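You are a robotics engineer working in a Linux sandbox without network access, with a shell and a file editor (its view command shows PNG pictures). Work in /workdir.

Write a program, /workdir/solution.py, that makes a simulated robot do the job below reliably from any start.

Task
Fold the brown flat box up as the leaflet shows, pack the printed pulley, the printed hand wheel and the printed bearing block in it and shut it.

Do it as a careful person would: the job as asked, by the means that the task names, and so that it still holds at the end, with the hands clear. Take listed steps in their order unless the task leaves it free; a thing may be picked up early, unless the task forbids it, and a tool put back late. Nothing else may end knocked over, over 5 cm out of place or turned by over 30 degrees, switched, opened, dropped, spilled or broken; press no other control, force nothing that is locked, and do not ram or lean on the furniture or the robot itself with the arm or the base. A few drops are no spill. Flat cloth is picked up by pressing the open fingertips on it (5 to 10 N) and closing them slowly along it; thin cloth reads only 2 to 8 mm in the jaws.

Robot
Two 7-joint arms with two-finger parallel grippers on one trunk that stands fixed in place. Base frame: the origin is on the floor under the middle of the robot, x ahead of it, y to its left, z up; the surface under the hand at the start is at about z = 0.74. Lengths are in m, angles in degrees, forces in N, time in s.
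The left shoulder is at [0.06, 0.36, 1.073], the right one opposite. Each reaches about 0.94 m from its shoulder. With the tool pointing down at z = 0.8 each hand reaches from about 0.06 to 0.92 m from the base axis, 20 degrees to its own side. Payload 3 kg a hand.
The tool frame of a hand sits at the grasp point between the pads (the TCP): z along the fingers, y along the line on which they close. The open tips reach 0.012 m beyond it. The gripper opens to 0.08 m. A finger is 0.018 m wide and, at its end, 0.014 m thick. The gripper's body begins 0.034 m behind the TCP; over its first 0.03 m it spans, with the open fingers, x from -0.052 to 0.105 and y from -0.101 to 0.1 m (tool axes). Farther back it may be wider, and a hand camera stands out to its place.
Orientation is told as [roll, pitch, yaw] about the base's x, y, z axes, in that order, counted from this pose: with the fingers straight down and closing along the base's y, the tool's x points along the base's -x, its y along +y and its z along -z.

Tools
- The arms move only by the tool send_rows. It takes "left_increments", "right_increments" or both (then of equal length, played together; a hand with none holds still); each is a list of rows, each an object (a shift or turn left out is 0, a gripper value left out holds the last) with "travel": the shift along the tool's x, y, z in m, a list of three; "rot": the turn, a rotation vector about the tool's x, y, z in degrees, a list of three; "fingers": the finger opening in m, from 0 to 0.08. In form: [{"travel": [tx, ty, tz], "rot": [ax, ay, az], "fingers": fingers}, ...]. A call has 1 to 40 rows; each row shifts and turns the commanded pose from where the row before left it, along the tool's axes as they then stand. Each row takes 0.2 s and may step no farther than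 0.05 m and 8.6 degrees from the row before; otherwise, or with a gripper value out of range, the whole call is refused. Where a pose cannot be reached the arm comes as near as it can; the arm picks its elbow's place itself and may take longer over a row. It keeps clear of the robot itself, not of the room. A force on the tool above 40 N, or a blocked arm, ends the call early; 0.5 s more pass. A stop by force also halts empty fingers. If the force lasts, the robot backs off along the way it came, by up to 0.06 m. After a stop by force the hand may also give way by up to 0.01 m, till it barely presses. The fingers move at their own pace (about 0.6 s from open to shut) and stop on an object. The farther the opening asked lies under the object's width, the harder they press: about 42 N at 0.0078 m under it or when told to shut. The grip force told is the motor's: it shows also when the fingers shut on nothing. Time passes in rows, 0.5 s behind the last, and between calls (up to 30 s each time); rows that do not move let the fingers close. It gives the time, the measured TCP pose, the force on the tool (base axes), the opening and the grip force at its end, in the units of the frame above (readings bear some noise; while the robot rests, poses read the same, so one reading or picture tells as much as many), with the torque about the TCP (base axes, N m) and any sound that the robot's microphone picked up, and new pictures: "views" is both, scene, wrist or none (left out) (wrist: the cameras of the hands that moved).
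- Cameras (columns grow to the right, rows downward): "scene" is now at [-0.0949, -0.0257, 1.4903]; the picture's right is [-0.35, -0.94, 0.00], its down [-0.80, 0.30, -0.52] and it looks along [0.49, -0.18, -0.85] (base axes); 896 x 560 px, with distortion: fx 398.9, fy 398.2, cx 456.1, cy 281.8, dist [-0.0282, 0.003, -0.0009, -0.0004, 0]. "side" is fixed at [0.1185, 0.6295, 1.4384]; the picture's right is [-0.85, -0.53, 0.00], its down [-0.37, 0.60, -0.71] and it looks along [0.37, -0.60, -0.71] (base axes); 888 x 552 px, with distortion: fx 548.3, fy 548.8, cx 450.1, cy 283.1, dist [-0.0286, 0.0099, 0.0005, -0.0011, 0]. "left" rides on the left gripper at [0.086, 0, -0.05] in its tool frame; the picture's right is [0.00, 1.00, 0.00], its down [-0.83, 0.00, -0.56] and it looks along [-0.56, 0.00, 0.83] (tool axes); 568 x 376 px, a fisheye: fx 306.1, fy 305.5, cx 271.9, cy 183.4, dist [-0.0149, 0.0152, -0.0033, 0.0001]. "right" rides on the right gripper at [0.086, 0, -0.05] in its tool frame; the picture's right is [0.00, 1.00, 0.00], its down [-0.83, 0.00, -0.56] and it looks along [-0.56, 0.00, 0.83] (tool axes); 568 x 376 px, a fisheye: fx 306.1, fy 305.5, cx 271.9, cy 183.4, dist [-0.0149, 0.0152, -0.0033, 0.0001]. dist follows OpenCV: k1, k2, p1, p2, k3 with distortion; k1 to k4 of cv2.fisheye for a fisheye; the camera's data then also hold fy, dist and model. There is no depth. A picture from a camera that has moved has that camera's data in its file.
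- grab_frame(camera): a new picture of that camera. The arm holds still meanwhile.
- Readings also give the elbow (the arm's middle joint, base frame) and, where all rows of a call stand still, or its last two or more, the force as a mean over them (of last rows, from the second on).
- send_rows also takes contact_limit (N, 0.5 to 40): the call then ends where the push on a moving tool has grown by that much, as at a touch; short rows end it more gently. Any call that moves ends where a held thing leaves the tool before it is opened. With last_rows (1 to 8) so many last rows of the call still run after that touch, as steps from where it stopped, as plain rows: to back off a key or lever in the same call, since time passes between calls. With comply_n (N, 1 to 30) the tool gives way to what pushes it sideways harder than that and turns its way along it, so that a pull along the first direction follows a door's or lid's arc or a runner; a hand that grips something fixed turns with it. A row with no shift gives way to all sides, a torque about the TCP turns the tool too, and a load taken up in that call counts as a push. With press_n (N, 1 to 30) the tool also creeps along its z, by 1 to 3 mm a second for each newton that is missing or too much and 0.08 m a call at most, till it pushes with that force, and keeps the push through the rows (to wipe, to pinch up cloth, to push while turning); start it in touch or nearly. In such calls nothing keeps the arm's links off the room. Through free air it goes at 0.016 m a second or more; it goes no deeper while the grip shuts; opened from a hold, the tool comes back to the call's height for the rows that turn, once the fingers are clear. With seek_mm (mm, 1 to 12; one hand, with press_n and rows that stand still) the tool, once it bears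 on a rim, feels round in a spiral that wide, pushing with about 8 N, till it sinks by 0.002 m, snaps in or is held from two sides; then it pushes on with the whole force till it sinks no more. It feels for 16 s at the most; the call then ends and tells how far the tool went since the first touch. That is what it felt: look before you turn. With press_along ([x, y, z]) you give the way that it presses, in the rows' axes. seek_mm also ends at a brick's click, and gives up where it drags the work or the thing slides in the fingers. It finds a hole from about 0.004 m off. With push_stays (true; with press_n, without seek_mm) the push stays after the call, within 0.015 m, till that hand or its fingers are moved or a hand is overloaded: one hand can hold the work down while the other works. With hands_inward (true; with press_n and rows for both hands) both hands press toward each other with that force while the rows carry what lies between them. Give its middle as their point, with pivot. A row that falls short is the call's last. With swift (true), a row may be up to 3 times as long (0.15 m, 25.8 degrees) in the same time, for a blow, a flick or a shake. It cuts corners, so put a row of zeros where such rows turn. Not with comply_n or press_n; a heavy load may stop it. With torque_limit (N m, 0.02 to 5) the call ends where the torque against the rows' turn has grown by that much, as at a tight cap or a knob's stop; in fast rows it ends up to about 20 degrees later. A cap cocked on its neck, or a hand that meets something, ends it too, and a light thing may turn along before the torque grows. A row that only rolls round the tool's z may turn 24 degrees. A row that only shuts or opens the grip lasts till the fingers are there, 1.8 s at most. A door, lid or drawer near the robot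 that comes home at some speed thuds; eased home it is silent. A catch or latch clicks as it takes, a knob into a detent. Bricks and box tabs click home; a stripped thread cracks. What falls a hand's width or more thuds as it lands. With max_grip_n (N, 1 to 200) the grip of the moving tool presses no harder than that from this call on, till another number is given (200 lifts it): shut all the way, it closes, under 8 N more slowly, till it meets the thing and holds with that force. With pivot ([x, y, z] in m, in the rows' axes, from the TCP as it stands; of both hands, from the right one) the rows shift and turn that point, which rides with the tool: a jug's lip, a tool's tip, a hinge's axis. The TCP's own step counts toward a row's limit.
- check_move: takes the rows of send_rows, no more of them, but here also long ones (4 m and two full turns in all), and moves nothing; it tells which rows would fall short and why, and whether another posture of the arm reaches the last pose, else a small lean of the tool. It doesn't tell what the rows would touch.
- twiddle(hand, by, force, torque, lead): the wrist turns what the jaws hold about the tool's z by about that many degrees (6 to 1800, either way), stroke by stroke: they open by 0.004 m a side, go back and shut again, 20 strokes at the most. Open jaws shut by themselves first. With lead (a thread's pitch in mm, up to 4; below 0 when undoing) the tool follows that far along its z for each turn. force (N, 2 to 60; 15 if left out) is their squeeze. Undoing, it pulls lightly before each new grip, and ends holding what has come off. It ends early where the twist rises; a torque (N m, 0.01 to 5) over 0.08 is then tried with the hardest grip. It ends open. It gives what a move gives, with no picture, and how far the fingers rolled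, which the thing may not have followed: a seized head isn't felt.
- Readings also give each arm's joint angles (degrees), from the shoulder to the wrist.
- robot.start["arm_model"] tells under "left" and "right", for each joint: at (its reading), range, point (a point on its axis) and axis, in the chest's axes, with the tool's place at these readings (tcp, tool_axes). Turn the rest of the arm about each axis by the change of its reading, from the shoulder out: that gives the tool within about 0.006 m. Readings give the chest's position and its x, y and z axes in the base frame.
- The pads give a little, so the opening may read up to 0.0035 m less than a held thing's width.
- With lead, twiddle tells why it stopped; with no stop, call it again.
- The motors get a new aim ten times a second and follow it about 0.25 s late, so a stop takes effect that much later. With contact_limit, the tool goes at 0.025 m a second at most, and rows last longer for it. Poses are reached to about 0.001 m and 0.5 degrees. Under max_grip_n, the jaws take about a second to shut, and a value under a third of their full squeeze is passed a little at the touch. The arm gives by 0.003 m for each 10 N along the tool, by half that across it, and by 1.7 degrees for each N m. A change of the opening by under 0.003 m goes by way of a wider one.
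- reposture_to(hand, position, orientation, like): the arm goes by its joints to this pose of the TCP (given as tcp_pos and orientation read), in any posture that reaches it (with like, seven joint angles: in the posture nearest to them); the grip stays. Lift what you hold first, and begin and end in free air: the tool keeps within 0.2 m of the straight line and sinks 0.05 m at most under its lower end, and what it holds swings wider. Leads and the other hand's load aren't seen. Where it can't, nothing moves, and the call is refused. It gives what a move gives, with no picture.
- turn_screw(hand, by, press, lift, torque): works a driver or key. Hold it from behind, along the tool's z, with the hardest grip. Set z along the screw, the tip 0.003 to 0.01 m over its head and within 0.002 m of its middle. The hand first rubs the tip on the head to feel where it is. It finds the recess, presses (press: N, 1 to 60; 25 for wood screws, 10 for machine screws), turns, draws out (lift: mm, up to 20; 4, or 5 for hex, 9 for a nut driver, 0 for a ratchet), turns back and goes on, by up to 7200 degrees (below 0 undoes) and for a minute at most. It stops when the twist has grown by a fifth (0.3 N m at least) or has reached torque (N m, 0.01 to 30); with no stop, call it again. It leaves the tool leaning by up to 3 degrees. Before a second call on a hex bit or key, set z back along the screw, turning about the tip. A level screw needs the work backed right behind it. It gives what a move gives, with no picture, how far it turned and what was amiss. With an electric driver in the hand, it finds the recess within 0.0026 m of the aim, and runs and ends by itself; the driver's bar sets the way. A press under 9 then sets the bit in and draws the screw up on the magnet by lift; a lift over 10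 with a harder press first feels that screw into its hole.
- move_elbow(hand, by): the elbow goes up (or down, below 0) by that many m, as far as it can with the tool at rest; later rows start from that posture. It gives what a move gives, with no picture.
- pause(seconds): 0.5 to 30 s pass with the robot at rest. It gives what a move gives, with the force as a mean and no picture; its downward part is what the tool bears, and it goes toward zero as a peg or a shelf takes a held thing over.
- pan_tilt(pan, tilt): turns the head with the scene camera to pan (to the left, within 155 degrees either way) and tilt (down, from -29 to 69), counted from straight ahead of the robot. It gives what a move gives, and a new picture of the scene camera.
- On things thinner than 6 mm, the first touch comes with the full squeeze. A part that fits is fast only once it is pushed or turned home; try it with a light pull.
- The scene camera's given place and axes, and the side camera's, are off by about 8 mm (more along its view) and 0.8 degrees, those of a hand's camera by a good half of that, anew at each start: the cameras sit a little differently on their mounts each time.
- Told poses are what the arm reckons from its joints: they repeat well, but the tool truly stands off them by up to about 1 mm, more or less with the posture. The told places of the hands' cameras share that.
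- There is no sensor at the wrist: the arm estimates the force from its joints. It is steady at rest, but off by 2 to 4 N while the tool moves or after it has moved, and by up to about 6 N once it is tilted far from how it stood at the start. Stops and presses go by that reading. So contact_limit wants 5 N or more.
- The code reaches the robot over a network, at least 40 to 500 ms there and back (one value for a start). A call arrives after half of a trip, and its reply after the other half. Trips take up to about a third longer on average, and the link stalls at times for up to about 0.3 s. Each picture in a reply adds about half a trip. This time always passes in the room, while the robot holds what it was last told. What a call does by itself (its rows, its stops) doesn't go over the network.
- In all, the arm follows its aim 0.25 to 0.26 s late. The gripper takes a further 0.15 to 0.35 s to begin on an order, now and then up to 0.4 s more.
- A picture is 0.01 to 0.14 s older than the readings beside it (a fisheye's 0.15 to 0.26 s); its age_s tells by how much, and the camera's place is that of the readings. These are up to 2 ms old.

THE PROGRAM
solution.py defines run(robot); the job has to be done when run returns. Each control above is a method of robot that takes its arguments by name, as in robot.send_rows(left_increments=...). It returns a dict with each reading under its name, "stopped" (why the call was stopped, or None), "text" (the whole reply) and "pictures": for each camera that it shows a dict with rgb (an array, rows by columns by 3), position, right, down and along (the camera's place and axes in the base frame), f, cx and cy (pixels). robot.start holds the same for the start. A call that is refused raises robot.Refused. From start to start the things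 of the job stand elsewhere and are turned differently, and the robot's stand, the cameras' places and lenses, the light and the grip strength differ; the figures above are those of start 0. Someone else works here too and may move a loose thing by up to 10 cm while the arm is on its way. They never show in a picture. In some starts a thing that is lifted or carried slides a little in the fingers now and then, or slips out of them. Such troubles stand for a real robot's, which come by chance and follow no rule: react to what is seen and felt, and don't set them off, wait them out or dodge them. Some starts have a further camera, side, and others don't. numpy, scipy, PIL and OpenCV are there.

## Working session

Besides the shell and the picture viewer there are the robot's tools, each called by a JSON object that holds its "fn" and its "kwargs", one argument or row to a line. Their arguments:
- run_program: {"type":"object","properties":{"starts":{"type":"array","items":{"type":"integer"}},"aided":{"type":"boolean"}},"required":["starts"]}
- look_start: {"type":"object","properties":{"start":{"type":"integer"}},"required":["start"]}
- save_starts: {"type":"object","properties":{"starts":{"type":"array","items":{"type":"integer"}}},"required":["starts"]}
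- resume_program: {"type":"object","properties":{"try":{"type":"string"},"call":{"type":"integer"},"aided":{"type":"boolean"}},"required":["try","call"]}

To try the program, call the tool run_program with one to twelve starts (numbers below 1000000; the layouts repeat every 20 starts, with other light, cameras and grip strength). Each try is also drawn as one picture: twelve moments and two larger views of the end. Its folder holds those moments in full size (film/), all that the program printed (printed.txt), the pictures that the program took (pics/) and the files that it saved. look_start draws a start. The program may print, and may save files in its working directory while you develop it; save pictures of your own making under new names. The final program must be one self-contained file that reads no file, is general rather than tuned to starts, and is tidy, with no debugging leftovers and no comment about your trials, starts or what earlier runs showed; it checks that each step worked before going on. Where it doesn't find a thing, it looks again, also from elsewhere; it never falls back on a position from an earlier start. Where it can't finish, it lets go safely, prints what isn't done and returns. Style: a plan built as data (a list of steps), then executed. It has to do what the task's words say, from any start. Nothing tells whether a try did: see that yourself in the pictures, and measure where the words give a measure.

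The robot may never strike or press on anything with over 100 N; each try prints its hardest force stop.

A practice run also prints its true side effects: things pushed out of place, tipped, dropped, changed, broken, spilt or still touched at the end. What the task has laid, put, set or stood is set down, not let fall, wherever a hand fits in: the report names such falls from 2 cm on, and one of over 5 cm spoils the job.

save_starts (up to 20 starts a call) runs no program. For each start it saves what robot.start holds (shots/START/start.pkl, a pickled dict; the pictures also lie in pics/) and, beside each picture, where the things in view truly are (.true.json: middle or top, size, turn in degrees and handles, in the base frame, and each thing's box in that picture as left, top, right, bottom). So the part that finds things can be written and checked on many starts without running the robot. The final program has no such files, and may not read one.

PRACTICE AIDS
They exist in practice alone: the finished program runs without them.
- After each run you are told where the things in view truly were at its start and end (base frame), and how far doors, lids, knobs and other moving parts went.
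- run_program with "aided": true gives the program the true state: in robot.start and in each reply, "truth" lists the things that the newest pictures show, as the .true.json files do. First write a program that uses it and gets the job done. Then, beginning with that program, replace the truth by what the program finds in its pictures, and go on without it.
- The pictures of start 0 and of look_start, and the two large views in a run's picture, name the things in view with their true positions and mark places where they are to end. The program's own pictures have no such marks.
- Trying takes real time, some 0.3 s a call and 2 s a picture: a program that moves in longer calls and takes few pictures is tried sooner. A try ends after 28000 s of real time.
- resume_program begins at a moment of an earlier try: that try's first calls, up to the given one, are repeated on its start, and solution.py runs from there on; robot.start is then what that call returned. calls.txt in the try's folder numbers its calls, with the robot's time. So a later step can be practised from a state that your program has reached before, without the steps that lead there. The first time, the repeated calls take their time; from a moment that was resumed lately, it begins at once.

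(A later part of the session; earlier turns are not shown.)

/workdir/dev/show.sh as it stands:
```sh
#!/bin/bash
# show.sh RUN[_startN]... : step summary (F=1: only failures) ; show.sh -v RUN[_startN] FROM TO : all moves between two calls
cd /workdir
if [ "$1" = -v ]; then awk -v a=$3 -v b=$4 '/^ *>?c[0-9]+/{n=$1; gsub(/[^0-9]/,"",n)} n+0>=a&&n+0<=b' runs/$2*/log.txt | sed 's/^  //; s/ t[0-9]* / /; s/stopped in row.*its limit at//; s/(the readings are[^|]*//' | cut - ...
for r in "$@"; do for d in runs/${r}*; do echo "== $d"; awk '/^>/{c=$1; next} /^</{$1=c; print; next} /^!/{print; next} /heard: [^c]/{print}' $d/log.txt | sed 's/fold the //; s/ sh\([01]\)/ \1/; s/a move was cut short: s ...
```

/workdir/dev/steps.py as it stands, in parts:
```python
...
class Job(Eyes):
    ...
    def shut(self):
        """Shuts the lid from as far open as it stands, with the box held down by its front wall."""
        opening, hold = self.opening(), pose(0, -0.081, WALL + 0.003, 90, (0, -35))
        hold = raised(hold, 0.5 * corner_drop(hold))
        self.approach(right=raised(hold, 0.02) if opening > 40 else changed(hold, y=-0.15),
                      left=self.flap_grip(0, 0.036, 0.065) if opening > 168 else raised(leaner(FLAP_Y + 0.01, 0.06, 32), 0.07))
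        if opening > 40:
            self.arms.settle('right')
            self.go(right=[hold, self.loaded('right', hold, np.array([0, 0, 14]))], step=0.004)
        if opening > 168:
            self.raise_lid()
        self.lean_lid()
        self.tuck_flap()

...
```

```bash
cd /workdir; F=1 W=140 dev/show.sh 055 | grep -v "folded, packed\|Not done" | awk '!s[$0]++' | cut -c1-140 | head -60
```

```text
== runs/055_start43
>c500 FAIL raise the back wall and shut the lid 0.82 (0.469 -0.021 -0) err[-1 0] 0.2 Lfe=83/90 Rfe=83/90 Lbe=82/89 top=83/91 flap=64/53 bw=5
! raise the back wall and shut the lid:  row 5 (left hand):  at 46 N (the readings are from after the stop); the commanded pose is now the m
>c530 FAIL raise the back wall and shut the lid 0.82 (0.469 -0.029 -0) err[-0 0] 0.2 Lfe=83/90 Rfe=84/90 Lbe=82/89 top=82/91 flap=64/53
! raise the back wall and shut the lid:  row 5 (left hand):  at 53 N (the readings are from after the stop); the commanded pose is now the m
>c543 FAIL raise the back wall and shut the lid 0.82 (0.470 -0.037 -0) err[-0 1] 0.1 Lfe=83/90 Rfe=83/90 Lbe=82/90 top=82/92 flap=64/53
! raise the back wall and shut the lid:  row 5 (left hand):  at 43 N (the readings are from after the stop); the commanded pose is now the m
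>c556 FAIL raise the back wall and shut the lid 0.82 (0.471 -0.042 0) err[-1 1] -0.1 Lfe=84/90 Rfe=84/90 Lbe=82/92 top=82/92 flap=64/53
! raise the back wall and shut the lid:  row 5 (left hand):  at 50 N (the readings are from after the stop); the commanded pose is now the m
>c569 FAIL raise the back wall and shut the lid 0.86 (0.471 -0.051 0) err[-0 2] -0.0 Lfe=84/90 Rfe=84/90 Lbe=82/91 top=82/92 flap=64/53
== runs/055_start47
! raise the front wall:  row 13 (right hand):  at 43 N (the readings are from after the stop); the commanded pose is now the measured one
>c218 FAIL raise the front wall 0.86 (0.431 0.219 1) err[-0 -1] -0.7 Lfe=81/88 Lbe=80/88
! raise the front wall:  row 13 (right hand):  at 40 N (the readings are from after the stop); the commanded pose is now the measured one
>c238 FAIL raise the front wall 0.83 (0.433 0.219 1) err[-0 -1] -0.7 Lfe=81/88 Lbe=80/88
! raise the front wall:  row 13 (right hand):  at 41 N (the readings are from after the stop); the commanded pose is now the measured one
>c256 FAIL raise the front wall 0.83 (0.434 0.219 1) err[-1 -1] -0.8 Lfe=81/88 Lbe=80/88
! raise the front wall:  row 14 (right hand):  at 41 N (the readings are from after the stop); the commanded pose is now the measured one
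>c272 FAIL raise the front wall 0.82 (0.436 0.220 1) err[-0 -1] -0.0 Lfe=81/88 Lbe=80/88
! raise the front wall:  row 12 (right hand):  at 40 N (the readings are from after the stop); the commanded pose is now the measured one
>c291 FAIL raise the front wall 0.83 (0.438 0.221 1) err[-0 -1] -0.1 Lfe=81/88 Lbe=80/88
== runs/055_start48
! near side up: a panel could not be lifted
>c17 FAIL near side up 0.96 (0.471 0.151 -3) err[0 2] -0.2 Ls=17/22
>c83 FAIL near side up 0.97 (0.474 0.153 -1) err[1 1] -0.9 Ls=7/9
>c182 FAIL make room for the far side 0.88 (0.398 0.181 0) err[1 1] -0.4
== runs/055_start49
== runs/055_start61
== runs/055_start64
== runs/055_start66
! pack the hand wheel: the hand wheel is not in the jaws
== runs/055_start70
== runs/055_start75
>c173 FAIL near back ear in 0.65 (0.457 0.209 6) err[-0 0] 0.1 Lfe=80/88 Lbe=10/88
! near back ear in: the jaws did not close on the card as they should
>c194 FAIL near back ear in 0.63 (0.456 0.208 6) err[-1 0] -0.2 Lfe=80/88 Lbe=10/88
>c212 FAIL near back ear in 0.63 (0.455 0.207 7) err[-1 -0] 0.5 Lfe=80/88 Lbe=10/88
>c230 FAIL near back ear in 0.63 (0.454 0.206 7) err[-0 -0] 0.1 Lfe=80/88 Lbe=10/88
>c248 FAIL near back ear in 0.63 (0.454 0.206 7) err[-1 1] -0.2 Lfe=80/88 Lbe=10/88
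== runs/055_start78
>c491 FAIL raise the back wall and shut the lid 0.98 (0.472 -0.006 1) err[-2 -2] -0.8 Lfe=84/90 Lbe=80/87 top=80/88
>c520 FAIL raise the back wall and shut the lid 0.99 (0.476 -0.003 1) err[-2 -1] -0.0 Lfe=84/90 Lbe=80/87 top=79/88
>c549 FAIL raise the back wall and shut the lid 1.00 (0.475 -0.014 1) err[-2 -0] -0.0 Lbe=81/89 top=79/90
>c578 FAIL raise the back wall and shut the lid 1.00 (0.475 -0.019 1) err[-2 0] -0.1 Lbe=81/89 top=79/90
>c599 FAIL raise the back wall and shut the lid 0.99 (0.476 -0.025 1) err[-3 1] -0.3 Lbe=81/89 top=79/90 Rw=94/88
```

```bash
cd /workdir; for s in 43 78; do c=$(grep -m1 "^>.*shut the lid" runs/055_start$s/log.txt | sed 's/>c\([0-9]*\).*/\1/'); W=150 dev/show.sh -v 055_start$s $c $((c+28)) | grep -v "pause  | $\|rest" | sed 's/raise_lid/R/; s/lean_lid/L/; s/tuck_flap/T/'; done
```

```text
>c500 raise the back wall and shut the lid J1 [-46 -13]
c501 shut R[0.7 -82.7 78.5] e[0.7 -1.7 0.5] F[-3 1 1] L[0.5 343.1 60.2] e[0.5 -0.7 0.1] F[0 -1 0] w36.0  | box=[-1 -0 1] y-0 t0
c503 shut R[-0.1 -80.2 59.2] e[1.9 2.1 6.6] F[-1 2 21]  | 
c504 R L[0.5 325.3 20.8] e[0.5 0.1 -0.6] F[-0 -1 -2] w36.0  | 
c505 grip_card L[0.2 325.4 20.9] e[0.2 0.2 -0.5] F[-1 -0 -2] w2.5/41  | 
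c506 R L[1.3 151.4 234.3] e[1.3 0.3 -0.0] F[-4 -1 0] w2.5/41  | box=[-1 -0 1] y-0 t1 flap=42 in=89 lid=12 top=90
c507 pause  | box=[0 -0 1] y-0 t1 lid=12
c508 R L[1.5 295.5 121.5] e[1.5 -0.2 -0.1] F[1 -3 -1] w2.5/41  | box=[-1 -0 1] y-0 t0 flap=57 lid=0
c509 R L[0.7 296.3 121.2] e[0.7 0.7 -0.4] F[0 -1 -1] w35.5  | box=[-1 -0 0] y-0 t0 lid=-1
c510 R L[0.2 301.8 164.0] e[0.2 1.0 -0.3] F[-2 -1 -2] w35.5  | 
c511 L L[0.6 337.4 53.0] e[0.6 0.2 0.2] F[-1 0 -0]  | box=[-1 -0 1] y-0 t0 flap=58
c512 L L[0.7 215.2 173.0] e[0.7 0.6 0.4] F[-2 1 -1]  | flap=65 lid=6
c513 L L[1.1 132.2 158.6] e[1.1 0.8 0.3] F[-1 1 0] w79.6  | box=[-1 -1 1] y-0 t0 lid=9
c514 L L[1.7 71.4 77.3] e[1.7 0.3 0.8] F[-3 -0 1] w79.8  | Lbe=90 Rbe=90 box=[-1 -1 0] y-0 t0 bw=90 lid=43
c515 L L[1.9 66.7 70.4] e[1.9 0.8 1.0] F[-3 2 2] w79.6  | lid=47
c516 T R[0.7 -142.3 36.9] e[0.7 1.3 -0.3] F[-2 -0 2]  | box=[-1 -2 0] y-0 t0 in=88 top=91
c517 T L[1.9 57.8 57.9] e[2.2 -0.1 0.1] F[0 1 -0] w79.8  | box=[-2 -9 0] y-0 t0 lid=68
c518 T R[0.8 -105.2 36.8] e[0.8 -3.5 -0.4] F[-2 -11 0]  | Rfe=91 box=[-1 -4 0] y-0 t0 flap=107 fw=90 lid=67
c519 T R[-0.5 -85.9 61.9] e[-0.5 0.7 -0.3] F[-2 -2 -1]  | Rfe=90 box=[-2 -6 0] y-0 t0 flap=102 fw=89 lid=66
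c520 T L[2.8 56.9 55.8] e[3.4 0.7 2.9] F[-0 2 8] w79.6  | box=[-1 -7 0] y-0 t0 flap=116 lid=74
c521 T R[-0.4 -128.0 62.9] e[-0.4 0.6 0.7] F[-1 1 0]  | flap=94 lid=76
c522 T L[5.5 51.9 60.8] e[0.0 0.0 0.0] F[-2 -1 -1] w79.6 STOP  43 N | box=[0 -12 0] y-1 t0 flap=67 lid=76
c523 T R[-0.3 -126.9 62.6] e[-0.3 1.7 0.4] F[-2 -0 2]  | box=[1 -12 0] y-1 t0 flap=66
c524 T L[2.8 54.4 49.9] e[3.6 0.5 6.6] F[3 -1 12] w80.0  | box=[-1 -12 0] y-1 t0 bw=90 flap=31 lid=87
c525 pause  | flap=25
c526 T L[-0.7 55.9 55.9] e[0.1 2.0 0.6] F[-1 0 0] w79.6  | box=[-3 -11 0] y-0 t0 bw=89 flap=45 lid=84
c527 T L[-0.7 55.1 135.9] e[0.0 1.1 0.6] F[0 -0 -1] w79.6  | bw=87 flap=53 lid=80
< FAIL raise the back wall and shut the lid sh0.82 (0.469 -0.021 -0) err[-1 0] 0.2 Lfe=83/90 Rfe=83/90 Lbe=82/89 top=83/91 flap=64/53 bw=54/87 lid=53/
>c491 raise the back wall and shut the lid J1 [-41 -6]
c492 shut R[1.4 -81.8 76.2] e[1.4 -0.8 -1.9] F[-0 -1 0] L[1.2 342.7 59.6] e[1.2 0.0 -1.1] F[-2 -2 2] w35.9  | box=[-2 -1 0] y-1 t0
c494 shut R[-2.8 -80.8 54.7] e[-0.8 1.5 2.1] F[0 0 7]  | box=[-2 -5 1] y-1 t0 in=91 top=88
c495 R L[0.3 324.5 21.9] e[0.3 -0.4 0.4] F[-2 -2 2] w35.9  | box=[-2 -6 1] y-1 t0
c496 grip_card L[0.5 322.4 23.0] e[0.5 -2.5 1.5] F[-1 -7 5] w2.7/22  | box=[-3 -5 1] y-1 t0 flap=63
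c497 R L[-0.7 150.6 234.4] e[-0.7 -0.1 0.3] F[-0 2 2] w2.7/22  | box=[-0 -90 31] y0 t20 bw=13 flap=73 lid=12
c499 R L[-0.2 295.2 120.9] e[-0.2 -0.1 -0.8] F[-1 -2 1] w2.7/22  | box=[-1 -13 16] y-1 t10 flap=66 lid=4
c500 R L[-0.2 295.1 120.9] e[-0.2 -0.2 -0.8] F[-1 -2 2] w35.9  | box=[-1 -11 1] y-1 t0 flap=65 lid=0
c501 R L[0.3 298.8 164.6] e[0.3 -0.8 0.2] F[-1 -2 1] w35.9  | Rbe=88
c502 L L[-0.0 336.6 53.6] e[-0.0 -0.6 0.8] F[-2 -3 3]  | 
c503 L L[-0.3 214.0 173.3] e[-0.3 -0.5 0.7] F[-2 -4 2]  | 
c504 L L[-0.7 130.8 157.8] e[-0.7 -0.5 -0.5] F[-2 -2 2] w79.9  | bw=-0
c505 L L[-0.3 70.9 76.4] e[-0.3 -0.2 -0.1] F[-0 -2 2] w79.9  | 
c506 L L[-0.3 65.7 69.3] e[-0.3 -0.2 -0.1] F[-2 -4 2] w79.9  | 
c507 T R[-0.7 -144.0 37.9] e[-0.7 -0.4 0.7] F[-1 -1 1]  | 
c508 T L[0.3 57.0 57.8] e[0.7 -1.0 0.0] F[-1 -3 1] w79.9  | 
c509 T R[-0.0 -100.6 36.7] e[-0.0 1.1 -0.5] F[-1 -2 1]  | box=[-1 2 0] y-1 t0
c510 T R[-0.4 -84.3 62.1] e[-0.4 2.3 -0.1] F[-0 -1 1]  | 
c511 T L[-0.6 56.1 53.2] e[0.1 -0.2 0.3] F[-0 -2 3] w79.9  | 
c512 T R[0.2 -126.7 62.4] e[0.2 1.9 0.2] F[-1 -1 -1]  | 
c513 T L[-0.7 53.1 42.6] e[0.1 -0.8 -0.7] F[-1 -2 2] w79.9  | 
c515 T L[-0.4 53.5 54.4] e[0.4 -0.4 -0.9] F[-2 -2 2] w79.9  | 
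c516 T L[-0.9 52.7 135.0] e[-0.1 -1.2 -0.3] F[-1 -2 0] w79.9  | 
< FAIL raise the back wall and shut the lid sh0.98 (0.472 -0.006 1) err[-2 -2] -0.8 Lfe=84/90 Lbe=80/87 top=80/88
```

```bash
cd /workdir && ls && wc -l dev/core.py dev/vision.py dev/steps.py dev/plan.py && cat dev/core.py
```

```text
__pycache__
dev
pics
runs
shots
solution.py
start0
  181 dev/core.py
  335 dev/vision.py
  717 dev/steps.py
   48 dev/plan.py
 1281 total
"""Folds a flat mailer box up with two arms, packs three printed parts in it and shuts it."""
import re
from collections import namedtuple

import cv2
import numpy as np
from scipy.spatial.transform import Rotation

HANDS = ('left', 'right')
TOOL_DOWN = np.diag([-1.0, 1.0, -1.0])
TIP_AHEAD = 0.012           # finger ends beyond the TCP
FINGER_Y = 0.0135           # pad to the outer face of a finger's end
FINGER_X = 0.009            # half a finger's width
TABLE_Z = 0.74
SHOULDER = {'left': np.array([0.06, 0.36]), 'right': np.array([0.06, -0.36])}


class Trouble(Exception):
    """A step did not come out as it should."""


def sind(a):
    return np.sin(np.radians(a))


def cosd(a):
    return np.cos(np.radians(a))


def turn2(a):
    return np.array([[cosd(a), -sind(a)], [sind(a), cosd(a)]])


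def wrap(a):
    return (a + 180.0) % 360.0 - 180.0


# ---------------------------------------------------------------- poses
# A pose is [x, y, z, yaw, lean_x, lean_y, jaws]: the middle of the finger ends, the turn about the
# vertical, the way the wrist leans (degrees) and the opening.

def pose(x, y, z, yaw, lean=(0, 0), jaws=0.0):
    return np.array([x, y, z, yaw, lean[0], lean[1], jaws], float)


def axes_of(p):
    lean = Rotation.from_rotvec(np.radians([-p[5], p[4], 0.0]))
    return (lean * Rotation.from_euler('z', p[3], degrees=True)).as_matrix() @ TOOL_DOWN


def corner_drop(p):
    """How far the lowest corner of the fingers lies under their middle."""
    R = axes_of(p)
    return FINGER_X * abs(R[2, 0]) + (FINGER_Y + p[6] / 2) * abs(R[2, 1])


def raised(p, dz):
    return p + np.array([0, 0, dz, 0, 0, 0, 0])


def changed(p, **parts):
    q = np.array(p, float)
    for name, value in parts.items():
        q[dict(x=0, y=1, z=2, yaw=3, lean=slice(4, 6), jaws=6)[name]] = value
    return q


class Frame:
    """A place and a turn on the table."""

    def __init__(self, x, y, yaw):
        self.xy, self.yaw = np.array([x, y], float), float(yaw)

    def point(self, xy):
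        return self.xy + np.asarray(xy, float) @ turn2(self.yaw).T

    def local(self, xy):
        return (np.asarray(xy, float) - self.xy) @ turn2(self.yaw)

    def out(self, p):
        return np.r_[self.point(p[:2]), p[2] + TABLE_Z, p[3] + self.yaw, turn2(self.yaw) @ p[4:6], p[6]]

    def into(self, p):
        return np.r_[self.local(p[:2]), p[2] - TABLE_Z, p[3] - self.yaw, p[4:6] @ turn2(self.yaw), p[6]]


class Arms:
    """Moves both hands along lists of poses and keeps track of what they were told."""

    def __init__(self, robot):
        self.robot, self.last, self.clicks, self.undone = robot, robot.start, 0, {}
        self.aim = {hand: pose(0, 0, 0, 0, jaws=self.last[hand + '_gripper_width']) for hand in HANDS}
        for hand in HANDS:
            self.aim[hand][3] = {'left': -75, 'right': 90}[hand]
            self.settle(hand)

    def take(self, reply):
        self.last = reply
        self.clicks += str(reply.get('heard')).count('click')

    def measured(self, hand):
        Q = Rotation.from_euler('xyz', self.last[hand + '_orientation'], degrees=True).as_matrix()
        up = Q[:, 2]
        slant = np.hypot(up[0], up[1])
        lean = up[:2] / max(slant, 1e-9) * np.degrees(np.arctan2(slant, up[2]))
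        Z = Rotation.from_rotvec(np.radians([lean[1], -lean[0], 0.0])).as_matrix() @ Q
        yaw = self.aim[hand][3] + wrap(np.degrees(np.arctan2(Z[1, 0], Z[0, 0])) - self.aim[hand][3])
        return np.r_[np.array(self.last[hand + '_tcp_pos']) - TIP_AHEAD * up, yaw, lean, self.width(hand)]

    def width(self, hand):
        return self.last[hand + '_gripper_width']

    def force(self, hand):
        return np.array(self.last[hand + '_ft_force'])

    def give(self, hand, force):
        """How far the arm yields to a force on the tool."""
        radial = self.aim[hand][:2] - SHOULDER[hand]
        radial /= np.linalg.norm(radial)
        along, up = force[:2] @ radial, force[2]
        return 1e-3 * np.r_[0.33 * force[:2] + radial * (0.13 * along + 0.17 * up), 0.39 * up + 0.17 * along]

    def settle(self, hand):
        """Takes the measured pose as the commanded one."""
        self.aim[hand] = changed(self.measured(hand), jaws=self.aim[hand][6])

    def rows(self, hand, goal, step, turn):
        """The rows that take a hand's aim to a pose."""
        now, count = self.aim[hand], 1
        while True:
            way = np.linspace(now, goal, count + 1)
            axes = [axes_of(p) for p in way]
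            tcps = [p[:3] - TIP_AHEAD * R[:, 2] for p, R in zip(way, axes)]
            shifts = [R.T @ (b - a) for R, a, b in zip(axes, tcps, tcps[1:])]
            turns = [Rotation.from_matrix(A.T @ B).as_rotvec(degrees=True) for A, B in zip(axes, axes[1:])]
            over = max(np.linalg.norm(shifts, axis=1).max() / step, np.linalg.norm(turns, axis=1).max() / turn,
                       abs(goal[3] - now[3]) / count / turn)
            if over <= 1.001:
                break
            count = max(count + 1, int(count * over))
        self.aim[hand] = np.array(goal, float)
        return [{'travel': shift.tolist(), 'rot': rot.tolist(), 'fingers': float(np.clip(goal[6], 0, 0.08))}
                for shift, rot in zip(shifts, turns)]

    def move(self, ways, step=0.04, turn=8.0, **options):
        """Plays {hand: [poses]}; tells why it stopped, or None. After a stop, `undone` holds what each hand had before it."""
        legs = {hand: [self.rows(hand, goal, step, turn) for goal in poses] for hand, poses in ways.items()}
        rows = {hand: sum(leg, []) for hand, leg in legs.items()}
        count = max(map(len, rows.values()))
        for first in range(0, count, 40):
            part = {hand + '_increments': (r + [{}] * (count - len(r)))[first:first + 40] for hand, r in rows.items()}
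            self.take(self.robot.send_rows(**part, **options))
            stopped = self.last['stopped']
            if stopped:
                played = first + int((re.findall(r'row (\d+)', stopped) + [40])[0]) - 1
                self.undone = {hand: [self.aim[hand]] for hand in HANDS}
                for hand, leg in legs.items():
                    done = np.searchsorted(np.cumsum([len(r) for r in leg[:-1]]), played)
                    self.undone[hand] = list(ways[hand][done:])
                for hand in ways if self.touched() else HANDS:
                    self.settle(hand)
                return stopped

    def touched(self):
        """Whether the last move ended at a touch that was asked for."""
        return 'as was asked' in (self.last['stopped'] or '')

    def reposture(self, hand, goal, like):
        """Goes to a pose by the joints, in the posture nearest to the given one."""
        R = axes_of(goal)
        angles = Rotation.from_matrix(R @ TOOL_DOWN).as_euler('xyz', degrees=True)
        self.last = self.robot.reposture_to(hand=hand, position=(goal[:3] - TIP_AHEAD * R[:, 2]).tolist(),
                                            orientation=angles.tolist(), like=list(like))
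        self.aim[hand] = changed(goal, jaws=self.aim[hand][6])
        self.settle(hand)

    def joints(self, hand):
        return np.array(self.last[hand + '_joint angles'])

    def pause(self, seconds):
        self.take(self.robot.pause(seconds=seconds))
```

```bash
cd /workdir && cat dev/vision.py
```

```text
# ---------------------------------------------------------------- the box
# Its own frame: the origin is the middle of its floor, y points to the lid's end, x away from the robot.

CARD = 0.003
WALL = 0.0525                               # height of the creases on top of the walls
SIDE_X, SIDE_Y, SIDE_L = 0.0866, 0.0883, 0.0514
END_Y, LID_Y, ROLL_Y = 0.0916, 0.1426, 0.1495
FRONT_L = 0.107                             # front wall, wall top and inner wall in a row
WING_X, WING_L = 0.082, 0.043
FLAP_Y, FLAP_L = 0.3157, 0.0423
ACROSS, ALONG = {'near': -1, 'far': 1}, {'front': -1, 'back': 1}


def strip(half, y0, y1, half1=None):
    return [(-half, y0), (half, y0), (half1 or half, y1), (-(half1 or half), y1)]


def panel_table():
    """Name -> (parent, a point of the crease, outward direction, outline), all in the flat blank."""
    inner = [(0.0838, -ROLL_Y), (0.0812, -0.1988), (0.064, -0.1988), (0.063, -0.202), (0.031, -0.202), (0.030, -0.1988)]
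    panels = {'floor': (None, None, None, strip(SIDE_X, -END_Y, END_Y)),
              'front': ('floor', (0, -END_Y), (0, -1), strip(0.084, -END_Y, -LID_Y)),
              'top': ('front', (0, -LID_Y), (0, -1), strip(0.084, -LID_Y, -ROLL_Y)),
              'inner': ('top', (0, -ROLL_Y), (0, -1), inner + [(-x, y) for x, y in inner[::-1]]),
              'back': ('floor', (0, END_Y), (0, 1), strip(0.084, END_Y, LID_Y)),
              'lid': ('back', (0, LID_Y), (0, 1), strip(0.083, LID_Y, FLAP_Y)),
              'flap': ('lid', (0, FLAP_Y), (0, 1), strip(0.0776, FLAP_Y, 0.3587, 0.0656))}
    side = [(SIDE_X, -SIDE_Y), (SIDE_X + SIDE_L, -SIDE_Y), (SIDE_X + SIDE_L, SIDE_Y), (SIDE_X, SIDE_Y)]
    wing = [(WING_X, 0.148), (0.0915, 0.152), (0.101, 0.1587), (0.110, 0.169), (0.1178, 0.1817), (WING_X + WING_L, 0.199),
            (WING_X + WING_L, 0.293), (WING_X, 0.309)]
    for where, sx in ACROSS.items():
        panels[where + ' side'] = ('floor', (sx * SIDE_X, 0), (sx, 0), [(sx * x, y) for x, y in side])
        panels[where + ' wing'] = ('lid', (sx * WING_X, 0), (sx, 0), [(sx * x, y) for x, y in wing])
        for end, sy in ALONG.items():
            tip = 0.1476 - 0.0009 * sy
            ear = [(0.0895, SIDE_Y), (0.136, SIDE_Y), (0.136, 0.128), (0.126, tip), (0.0895, tip)]
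            panels[f'{where} {end} ear'] = (where + ' side', (0, sy * SIDE_Y), (0, sy), [(sx * x, sy * y) for x, y in ear])
    return panels


PANELS = panel_table()


def along_outline(outline, gap=0.004):
    """Points on the two faces of a panel along its outline."""
    corners = np.array(outline + outline[:1], float)
    flat = np.vstack([np.linspace(a, b, max(1, round(np.linalg.norm(b - a) / gap)), endpoint=False)
                      for a, b in zip(corners, corners[1:])])
    return np.stack([np.c_[flat, np.full(len(flat), z)] for z in (0, CARD)])


RIMS = {name: along_outline(panel[3]) for name, panel in PANELS.items()}


def folded(box, angles):
    """The outlines of all panels in the base frame: name -> [face, point, xyz]."""
    places, rims = {None: (Rotation.from_euler('z', box.yaw, degrees=True).as_matrix(), np.r_[box.xy, TABLE_Z])}, {}
    for name, (parent, crease, outward, _) in PANELS.items():
        R, t = places[parent]
        if angles.get(name):
            Q = Rotation.from_rotvec(np.array([outward[1], -outward[0], 0]) * angles[name], degrees=True).as_matrix()
            pivot = np.r_[crease, CARD / 2]
            R, t = R @ Q, t + R @ (pivot - Q @ pivot)
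        places[name] = R, t
        rims[name] = RIMS[name] @ R.T + t
    return rims


# ---------------------------------------------------------------- pictures

MOUNT_SPREAD = {'scene': np.r_[0.008, 0.008, 0.014, np.radians([0.8] * 3)],
                'right': np.r_[[0.005] * 3, np.radians([0.5] * 3)]}


class Picture:
    """A picture with its camera. Colours are told against the table's, which takes the light's cast out."""

    def __init__(self, camera, data, mounts, around):
        self.camera, self.data, self.mounts = camera, data, mounts
        self.shape = data['rgb'].shape[:2]
        light = np.log(cv2.GaussianBlur(data['rgb'].astype(np.float32), (0, 0), 0.6) + 4)
        self.colour = np.dstack([light[..., 0] - light[..., 2], light[..., 1] - light[..., 2], light[..., 1]])
        near = self.flatten(self.colour, Grid(np.add(around, -0.3), np.add(around, 0.3), 0.006)).reshape(-1, 3)
        near = near[np.isfinite(near[:, 0])]
        if len(near) < 200:
            raise Trouble('the table is out of view')
        table = near[near[:, 0] < np.percentile(near[:, 0], 25)]
        for _ in range(3):
            table = near[(np.abs(near - np.median(table, axis=0)) < [0.07, 0.05, 0.4]).all(axis=1)]
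        self.colour -= np.median(table, axis=0)

    def project(self, points, mount=None):
        data, mount = self.data, self.mounts[self.camera] if mount is None else mount
        seen = (points - data['position']) @ np.array([data['right'], data['down'], data['along']]).T
        x, y, z = np.moveaxis((seen - mount[:3]) @ Rotation.from_rotvec(mount[3:]).as_matrix(), -1, 0)
        k = data['dist']
        if data['model'] == 'fisheye':
            r = np.hypot(x, y) + 1e-9
            t = np.minimum(np.arctan2(r, z), 1.5)
            scale = t * np.polyval([k[3], k[2], k[1], k[0], 1], t * t) / r
            u, v = x * scale, y * scale
        else:
            a, b = x / np.maximum(z, 0.05), y / np.maximum(z, 0.05)
            r2 = np.minimum(a * a + b * b, 4)
            scale = np.polyval([k[4], k[1], k[0], 1], r2)
            u = a * scale + 2 * k[2] * a * b + k[3] * (r2 + 2 * a * a)
            v = b * scale + k[2] * (r2 + 2 * b * b) + 2 * k[3] * a * b
        return np.stack([data['f'] * u + data['cx'], data['fy'] * v + data['cy']], axis=-1)

    @staticmethod
    def sample(layer, pixels, outside=np.nan):
        pixels = pixels.astype(np.float32)
        return cv2.remap(layer, pixels[..., 0], pixels[..., 1], cv2.INTER_LINEAR, borderValue=(outside,) * 3)

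    def flatten(self, layer, grid, z=0.0):
        """A layer of the picture as seen from straight above, on a level at this height."""
        return self.sample(layer, self.project(np.dstack([grid.xy, np.full(grid.xy.shape[:2], TABLE_Z + z)])))

    def cardness(self):
        """From -1 on the table to 1 on card; 0 on what is too gaudy or too white for either."""
        warm, green, bright = np.moveaxis(self.colour, -1, 0)
        return np.clip(warm / 0.15 - 2.3, -1, 1) * ((np.abs(green - 0.6 * warm) < 0.2) & (warm < 1.3) & ((warm > 0.35) | (bright < 0.4)))

    def card(self):
        warm, green = self.colour[..., 0], self.colour[..., 1]
        return ((np.abs(warm - 0.62) < 0.2) & (np.abs(green - 0.6 * warm) < 0.1)).astype(np.uint8)

    def bare(self):
        warm, green, bright = np.moveaxis(cv2.GaussianBlur(self.colour, (0, 0), 1), -1, 0)
        return ((np.abs(warm) < 0.075) & (np.abs(green) < 0.06) & (np.abs(bright + 0.25) < 0.7)).astype(np.float32)

    def shade(self, part):
        """The pixels that have a part's colour."""
        warm, green = self.colour[..., 0], self.colour[..., 1]
        return {'teal': (warm < -0.2) & (green > -0.05), 'red': (warm - 1.65 * green > 0.42) & (green < 0.3),
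                'yellow': (green > 0.62) & (warm > 0.8)}[part.colour].astype(np.float32)

    def cover(self, rims):
        """Where the panels hide the table."""
        mask = np.zeros(self.shape, np.uint8)
        for rim in rims.values():
            faces = np.round(self.project(rim) * 16).astype(np.int32)
            for outline in (faces[0], faces[1], faces.mean(axis=0).astype(np.int32)):
                cv2.fillPoly(mask, [outline], 1, shift=4)
        return mask.astype(np.float32)

    def edges(self, rims, search):
        """Measures the edge of the card wherever the model has one against the table.

        Gives the model's points (as indices), the outward directions, the measured places along these, and how
        many points were tried."""
        points = np.concatenate(list(rims.values()), axis=1)
        ahead = np.concatenate([np.roll(rim, -1, axis=1) for rim in rims.values()], axis=1)
        faces = self.project(points)
        tangent = self.project(ahead[0]) - faces[0]
        length = np.linalg.norm(tangent, axis=1)
        index = np.tile(np.flatnonzero(length > 0.6), 2)
        tangent = tangent[index] / length[index, None]
        normal = tangent[:, ::-1] * [1, -1] * np.repeat([1, -1], len(index) // 2)[:, None]
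        face = (((faces[1] - faces[0])[index] * normal).sum(axis=1) > 0).astype(int)
        pixel = faces[face, index]
        beyond = pixel[:, None] + normal[:, None] * np.array([1.8, 3.5, 6])[:, None]
        free = (self.sample(self.cover(rims), beyond, 1) < 0.25).all(axis=1)
        index, face, pixel, normal, tangent = (a[free] for a in (index, face, pixel, normal, tangent))
        if not len(index):
            return (face, index), normal, np.zeros(0), 0
        distance = np.linalg.norm(points[0].mean(axis=0) - self.data['position'])
        reach = max(2, round(search * self.data['f'] / distance))
        steps = np.arange(-2 * reach - 7, 2 * reach + 8) / 2
        line = pixel[:, None] + normal[:, None] * steps[:, None]
        warm = np.mean([self.sample(self.colour[..., 0], line + tangent[:, None] * s) for s in (-1, 0, 1)], axis=0)
        windows = np.lib.stride_tricks.sliding_window_view(np.clip(np.nan_to_num(warm, nan=0.3), -0.1, 0.65), 15, axis=1)
        inside, outside = windows[..., :4].mean(axis=2), windows[..., -4:].mean(axis=2)
        best = (windows[..., :7].mean(axis=2) - windows[..., -7:].mean(axis=2)).argmax(axis=1)
        rows = np.arange(len(best))
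        inside, outside, window = inside[rows, best], outside[rows, best], windows[rows, best]
        share = (window[:, 3:-3] - outside[:, None]) / np.maximum(inside - outside, 0.1)[:, None]
        offset = steps[best + 7] + (share.sum(axis=1) - 4.5) / 2
        good = (inside > 0.4) & (outside < 0.16) & (np.abs(offset) < reach + 1)
        return (face[good], index[good]), normal[good], ((pixel * normal).sum(axis=1) + offset)[good], len(good)


class Grid:
    """Squares on the table: rows run along x, columns along y."""

    def __init__(self, low, high, size):
        self.size = size
        self.x, self.y = (np.arange(a, b, size) for a, b in zip(low, high))
        self.xy = np.stack(np.meshgrid(self.x, self.y, indexing='ij'), axis=-1)

    def read(self, layer, xy):
        """A layer's values at these places."""
        index = np.round((np.asarray(xy) - self.xy[0, 0]) / self.size).astype(int)
        return layer[tuple(np.moveaxis(np.clip(index, 0, np.array(layer.shape) - 1), -1, 0))]


def search_box(picture, near, reach, turn, angles, shapes):
    """The place and the shape with which the box covers the most card and the least table, within a reach and a turn of `near`."""
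    size, half, best = 0.006, 70, (-np.inf, None, None)
    span = (half + round(reach / size)) * size
    grid = Grid(near.xy - span, near.xy + span + size / 2, size)
    card = np.nan_to_num(picture.flatten(picture.cardness(), grid))
    eye = np.array(picture.data['position']) - (0, 0, TABLE_Z)
    for rank, shape in enumerate(shapes):
        for yaw in near.yaw + np.arange(-turn, turn + 1, 5):
            mask = np.zeros((2 * half + 1,) * 2, np.uint8)
            for rim in folded(Frame(*near.xy, yaw), {**angles, **shape}).values():
                shadow = eye[:2] + (rim[0, :, :2] - eye[:2]) * eye[2] / (eye[2] + TABLE_Z - rim[0, :, 2:])
                cv2.fillPoly(mask, [np.round((shadow - near.xy)[:, ::-1] / size + half).astype(np.int32)], 1)
            weights = 2.0 * mask - cv2.dilate(mask, np.ones((7, 7), np.uint8))
            _, score, _, (column, row) = cv2.minMaxLoc(cv2.matchTemplate(card, weights.astype(np.float32), cv2.TM_CCORR))
            if score - 0.3 * rank > best[0]:
                best = score - 0.3 * rank, Frame(*grid.xy[row + half, column + half], yaw), shape
    return best[1:]


def best_shape(pictures, box, angles, shapes):
    """Of these sets of angles, the one with which the box covers the most card and the least table; in doubt the first."""
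    cards = [picture.cardness() for picture in pictures]

    def score(rank):
        rims = folded(box, {**angles, **shapes[rank]})
        return sum((picture.cover(rims) * card).sum() for picture, card in zip(pictures, cards)) - 5 * rank

    return shapes[max(range(len(shapes)), key=score)]


def fit_box(pictures, box, angles, loose, calibrate=False, searches=(0.02, 0.012, 0.006, 0.003, 0.003)):
    """Fits the box's place and the angles in `loose` (name -> spread) to the edges of the card.

    With `calibrate` it also corrects the cameras' mounts. Gives the place, the angles and the share of the
    outline that was found where the fit has it."""
    cameras = sorted({picture.camera for picture in pictures}) if calibrate else []
    mounts = pictures[0].mounts
    values = np.concatenate([box.xy, [box.yaw], [angles.get(name, 0) for name in loose]] + [mounts[c] for c in cameras])
    prior = np.r_[values[:3 + len(loose)], np.zeros(6 * len(cameras))]
    spread = np.concatenate([[0.05, 0.05, 10], list(loose.values())] + [MOUNT_SPREAD[c] for c in cameras])

    def unpack(v):
        return Frame(*v[:3]), {**angles, **dict(zip(loose, v[3:]))}, {**mounts, **dict(zip(cameras, v[3 + len(loose):].reshape(-1, 6)))}

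    def misfit(v):
        place, bent, mount = unpack(v)
        points = np.concatenate(list(folded(place, bent).values()), axis=1)
        return np.concatenate([(picture.project(points[index], mount[picture.camera]) * normal).sum(axis=1) - edge
                               for picture, (index, normal, edge, _) in zip(pictures, found)])

    for search in searches:
        found = [picture.edges(folded(*unpack(values)[:2]), search) for picture in pictures]
        errors = misfit(values)
        slopes = np.stack([(misfit(values + 0.01 * step) - errors) / 0.01 for step in np.diag(spread)], axis=1)
        change = np.zeros(len(values))
        for scale in (4, 2, 1):
            weights = 0.3 / (1 + ((errors + slopes @ change) / (scale * (0.3 + 100 * search))) ** 2)
            change = -np.linalg.solve(slopes.T * weights @ slopes + np.eye(len(values)),
                                      slopes.T * weights @ errors + (values - prior) / spread)
        values = values + change * spread
        mounts.update(unpack(values)[2])
    share = (np.abs(misfit(values)) < 1.2).sum() / max(1, sum(f[3] for f in found))
    return *unpack(values)[:2], share


def recognise(pictures, box, angles, shapes):
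    """Chooses among the shapes and fits the box, from a place that is nearly right; gives what `fit_box` gives."""
    for searches in ((0.012, 0.006), (0.012, 0.006, 0.003, 0.003)):
        shape = best_shape(pictures, box, angles, shapes)
        loose = {**{name: 3 for name, angle in angles.items() if angle}, **dict.fromkeys(shape, 12)}
        box, bent, share = fit_box(pictures, box, {**angles, **shape}, loose, searches=searches)
    return box, bent, share


# ---------------------------------------------------------------- the table and the parts

Part = namedtuple('Part', 'colour length width place')
PARTS = {'pulley': Part('teal', 0.048, 0.048, (-0.04, 0.026)),
         'hand wheel': Part('red', 0.05, 0.05, (0.04, 0.026)),
         'bearing block': Part('yellow', 0.064, 0.036, (0.0, -0.028))}
PART_H = 0.02
ROOM = Grid((-0.05, -0.7), (1.15, 0.9), 0.004)


def patches(mask):
    """The convex outlines of the patches in a mask."""
    mask = cv2.morphologyEx((mask > 0.5).astype(np.uint8), cv2.MORPH_CLOSE, np.ones((3, 3), np.uint8))
    return [cv2.convexHull(c) for c in cv2.findContours(mask, cv2.RETR_EXTERNAL, cv2.CHAIN_APPROX_SIMPLE)[0]]


def find_part(picture, part, grid, where=None):
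    """A part's place, with x along its length: its outline is what its colour covers both at its foot and at its top."""
    shade, levels = picture.shade(part), []
    for z in (0.002, PART_H):
        level = np.zeros(grid.xy.shape[:2], np.uint8)
        for outline in patches(picture.flatten(shade, grid, z)):
            cv2.fillConvexPoly(level, outline, 1)
        levels.append(level)
    best, found = 0.8, None
    for outline in patches(levels[0] & levels[1]):
        corners = cv2.boxPoints(cv2.minAreaRect(outline))[:, ::-1] * grid.size + grid.xy[0, 0]
        short, long = sorted((corners[1] - corners[0], corners[2] - corners[1]), key=np.linalg.norm)
        sizes = np.linalg.norm([long, short], axis=1) + grid.size
        misfit, middle = np.abs(np.log(sizes / (part.length, part.width))).max(), corners.mean(axis=0)
        if misfit < best and (where is None or ROOM.read(where, middle)):
            best, found = misfit, Frame(*middle, np.degrees(np.arctan2(long[1], long[0])))
    return found


class Table:
    """What the scene camera shows: the parts, and the table top as far as nothing but they and the box lie on it."""

    def __init__(self, scene, box, angles):
        hidden = cv2.dilate(scene.cover(folded(box, angles)), np.ones((9, 9), np.uint8))
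        top = (scene.flatten(np.maximum(scene.bare(), hidden), ROOM) > 0.5).astype(np.uint8)
        labels = cv2.connectedComponents(cv2.morphologyEx(top, cv2.MORPH_OPEN, np.ones((3, 3), np.uint8)))[1]
        top = (labels == ROOM.read(labels, box.xy)).astype(np.uint8)
        near = cv2.dilate(top, np.ones((19, 19), np.uint8))
        places = {name: find_part(scene, part, ROOM, near) for name, part in PARTS.items()}
        self.parts = {name: place for name, place in places.items() if place}
        for name in self.parts:
            blot = cv2.dilate(scene.shade(PARTS[name]), np.ones((11, 11), np.uint8))
            top |= (scene.flatten(blot, ROOM) > 0.5) & (np.linalg.norm(ROOM.xy - self.parts[name].xy, axis=2) < 0.07)
        self.top = cv2.morphologyEx(top, cv2.MORPH_CLOSE, np.ones((5, 5), np.uint8))

    def gap(self, points, but):
        """How near these points come to any part but one."""
        gaps = [np.linalg.norm(points - place.xy, axis=-1).min() - np.hypot(*outline_of(PARTS[name]).T).max()
                for name, place in self.parts.items() if name != but]
        return min(gaps + [1.0])


def outline_of(part):
    a = np.arange(0, 360, 30)
    disc = np.c_[cosd(a), sind(a)]
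    return (disc if part.length == part.width else np.clip(2 * disc, -1, 1)) * (part.length / 2, part.width / 2)
```

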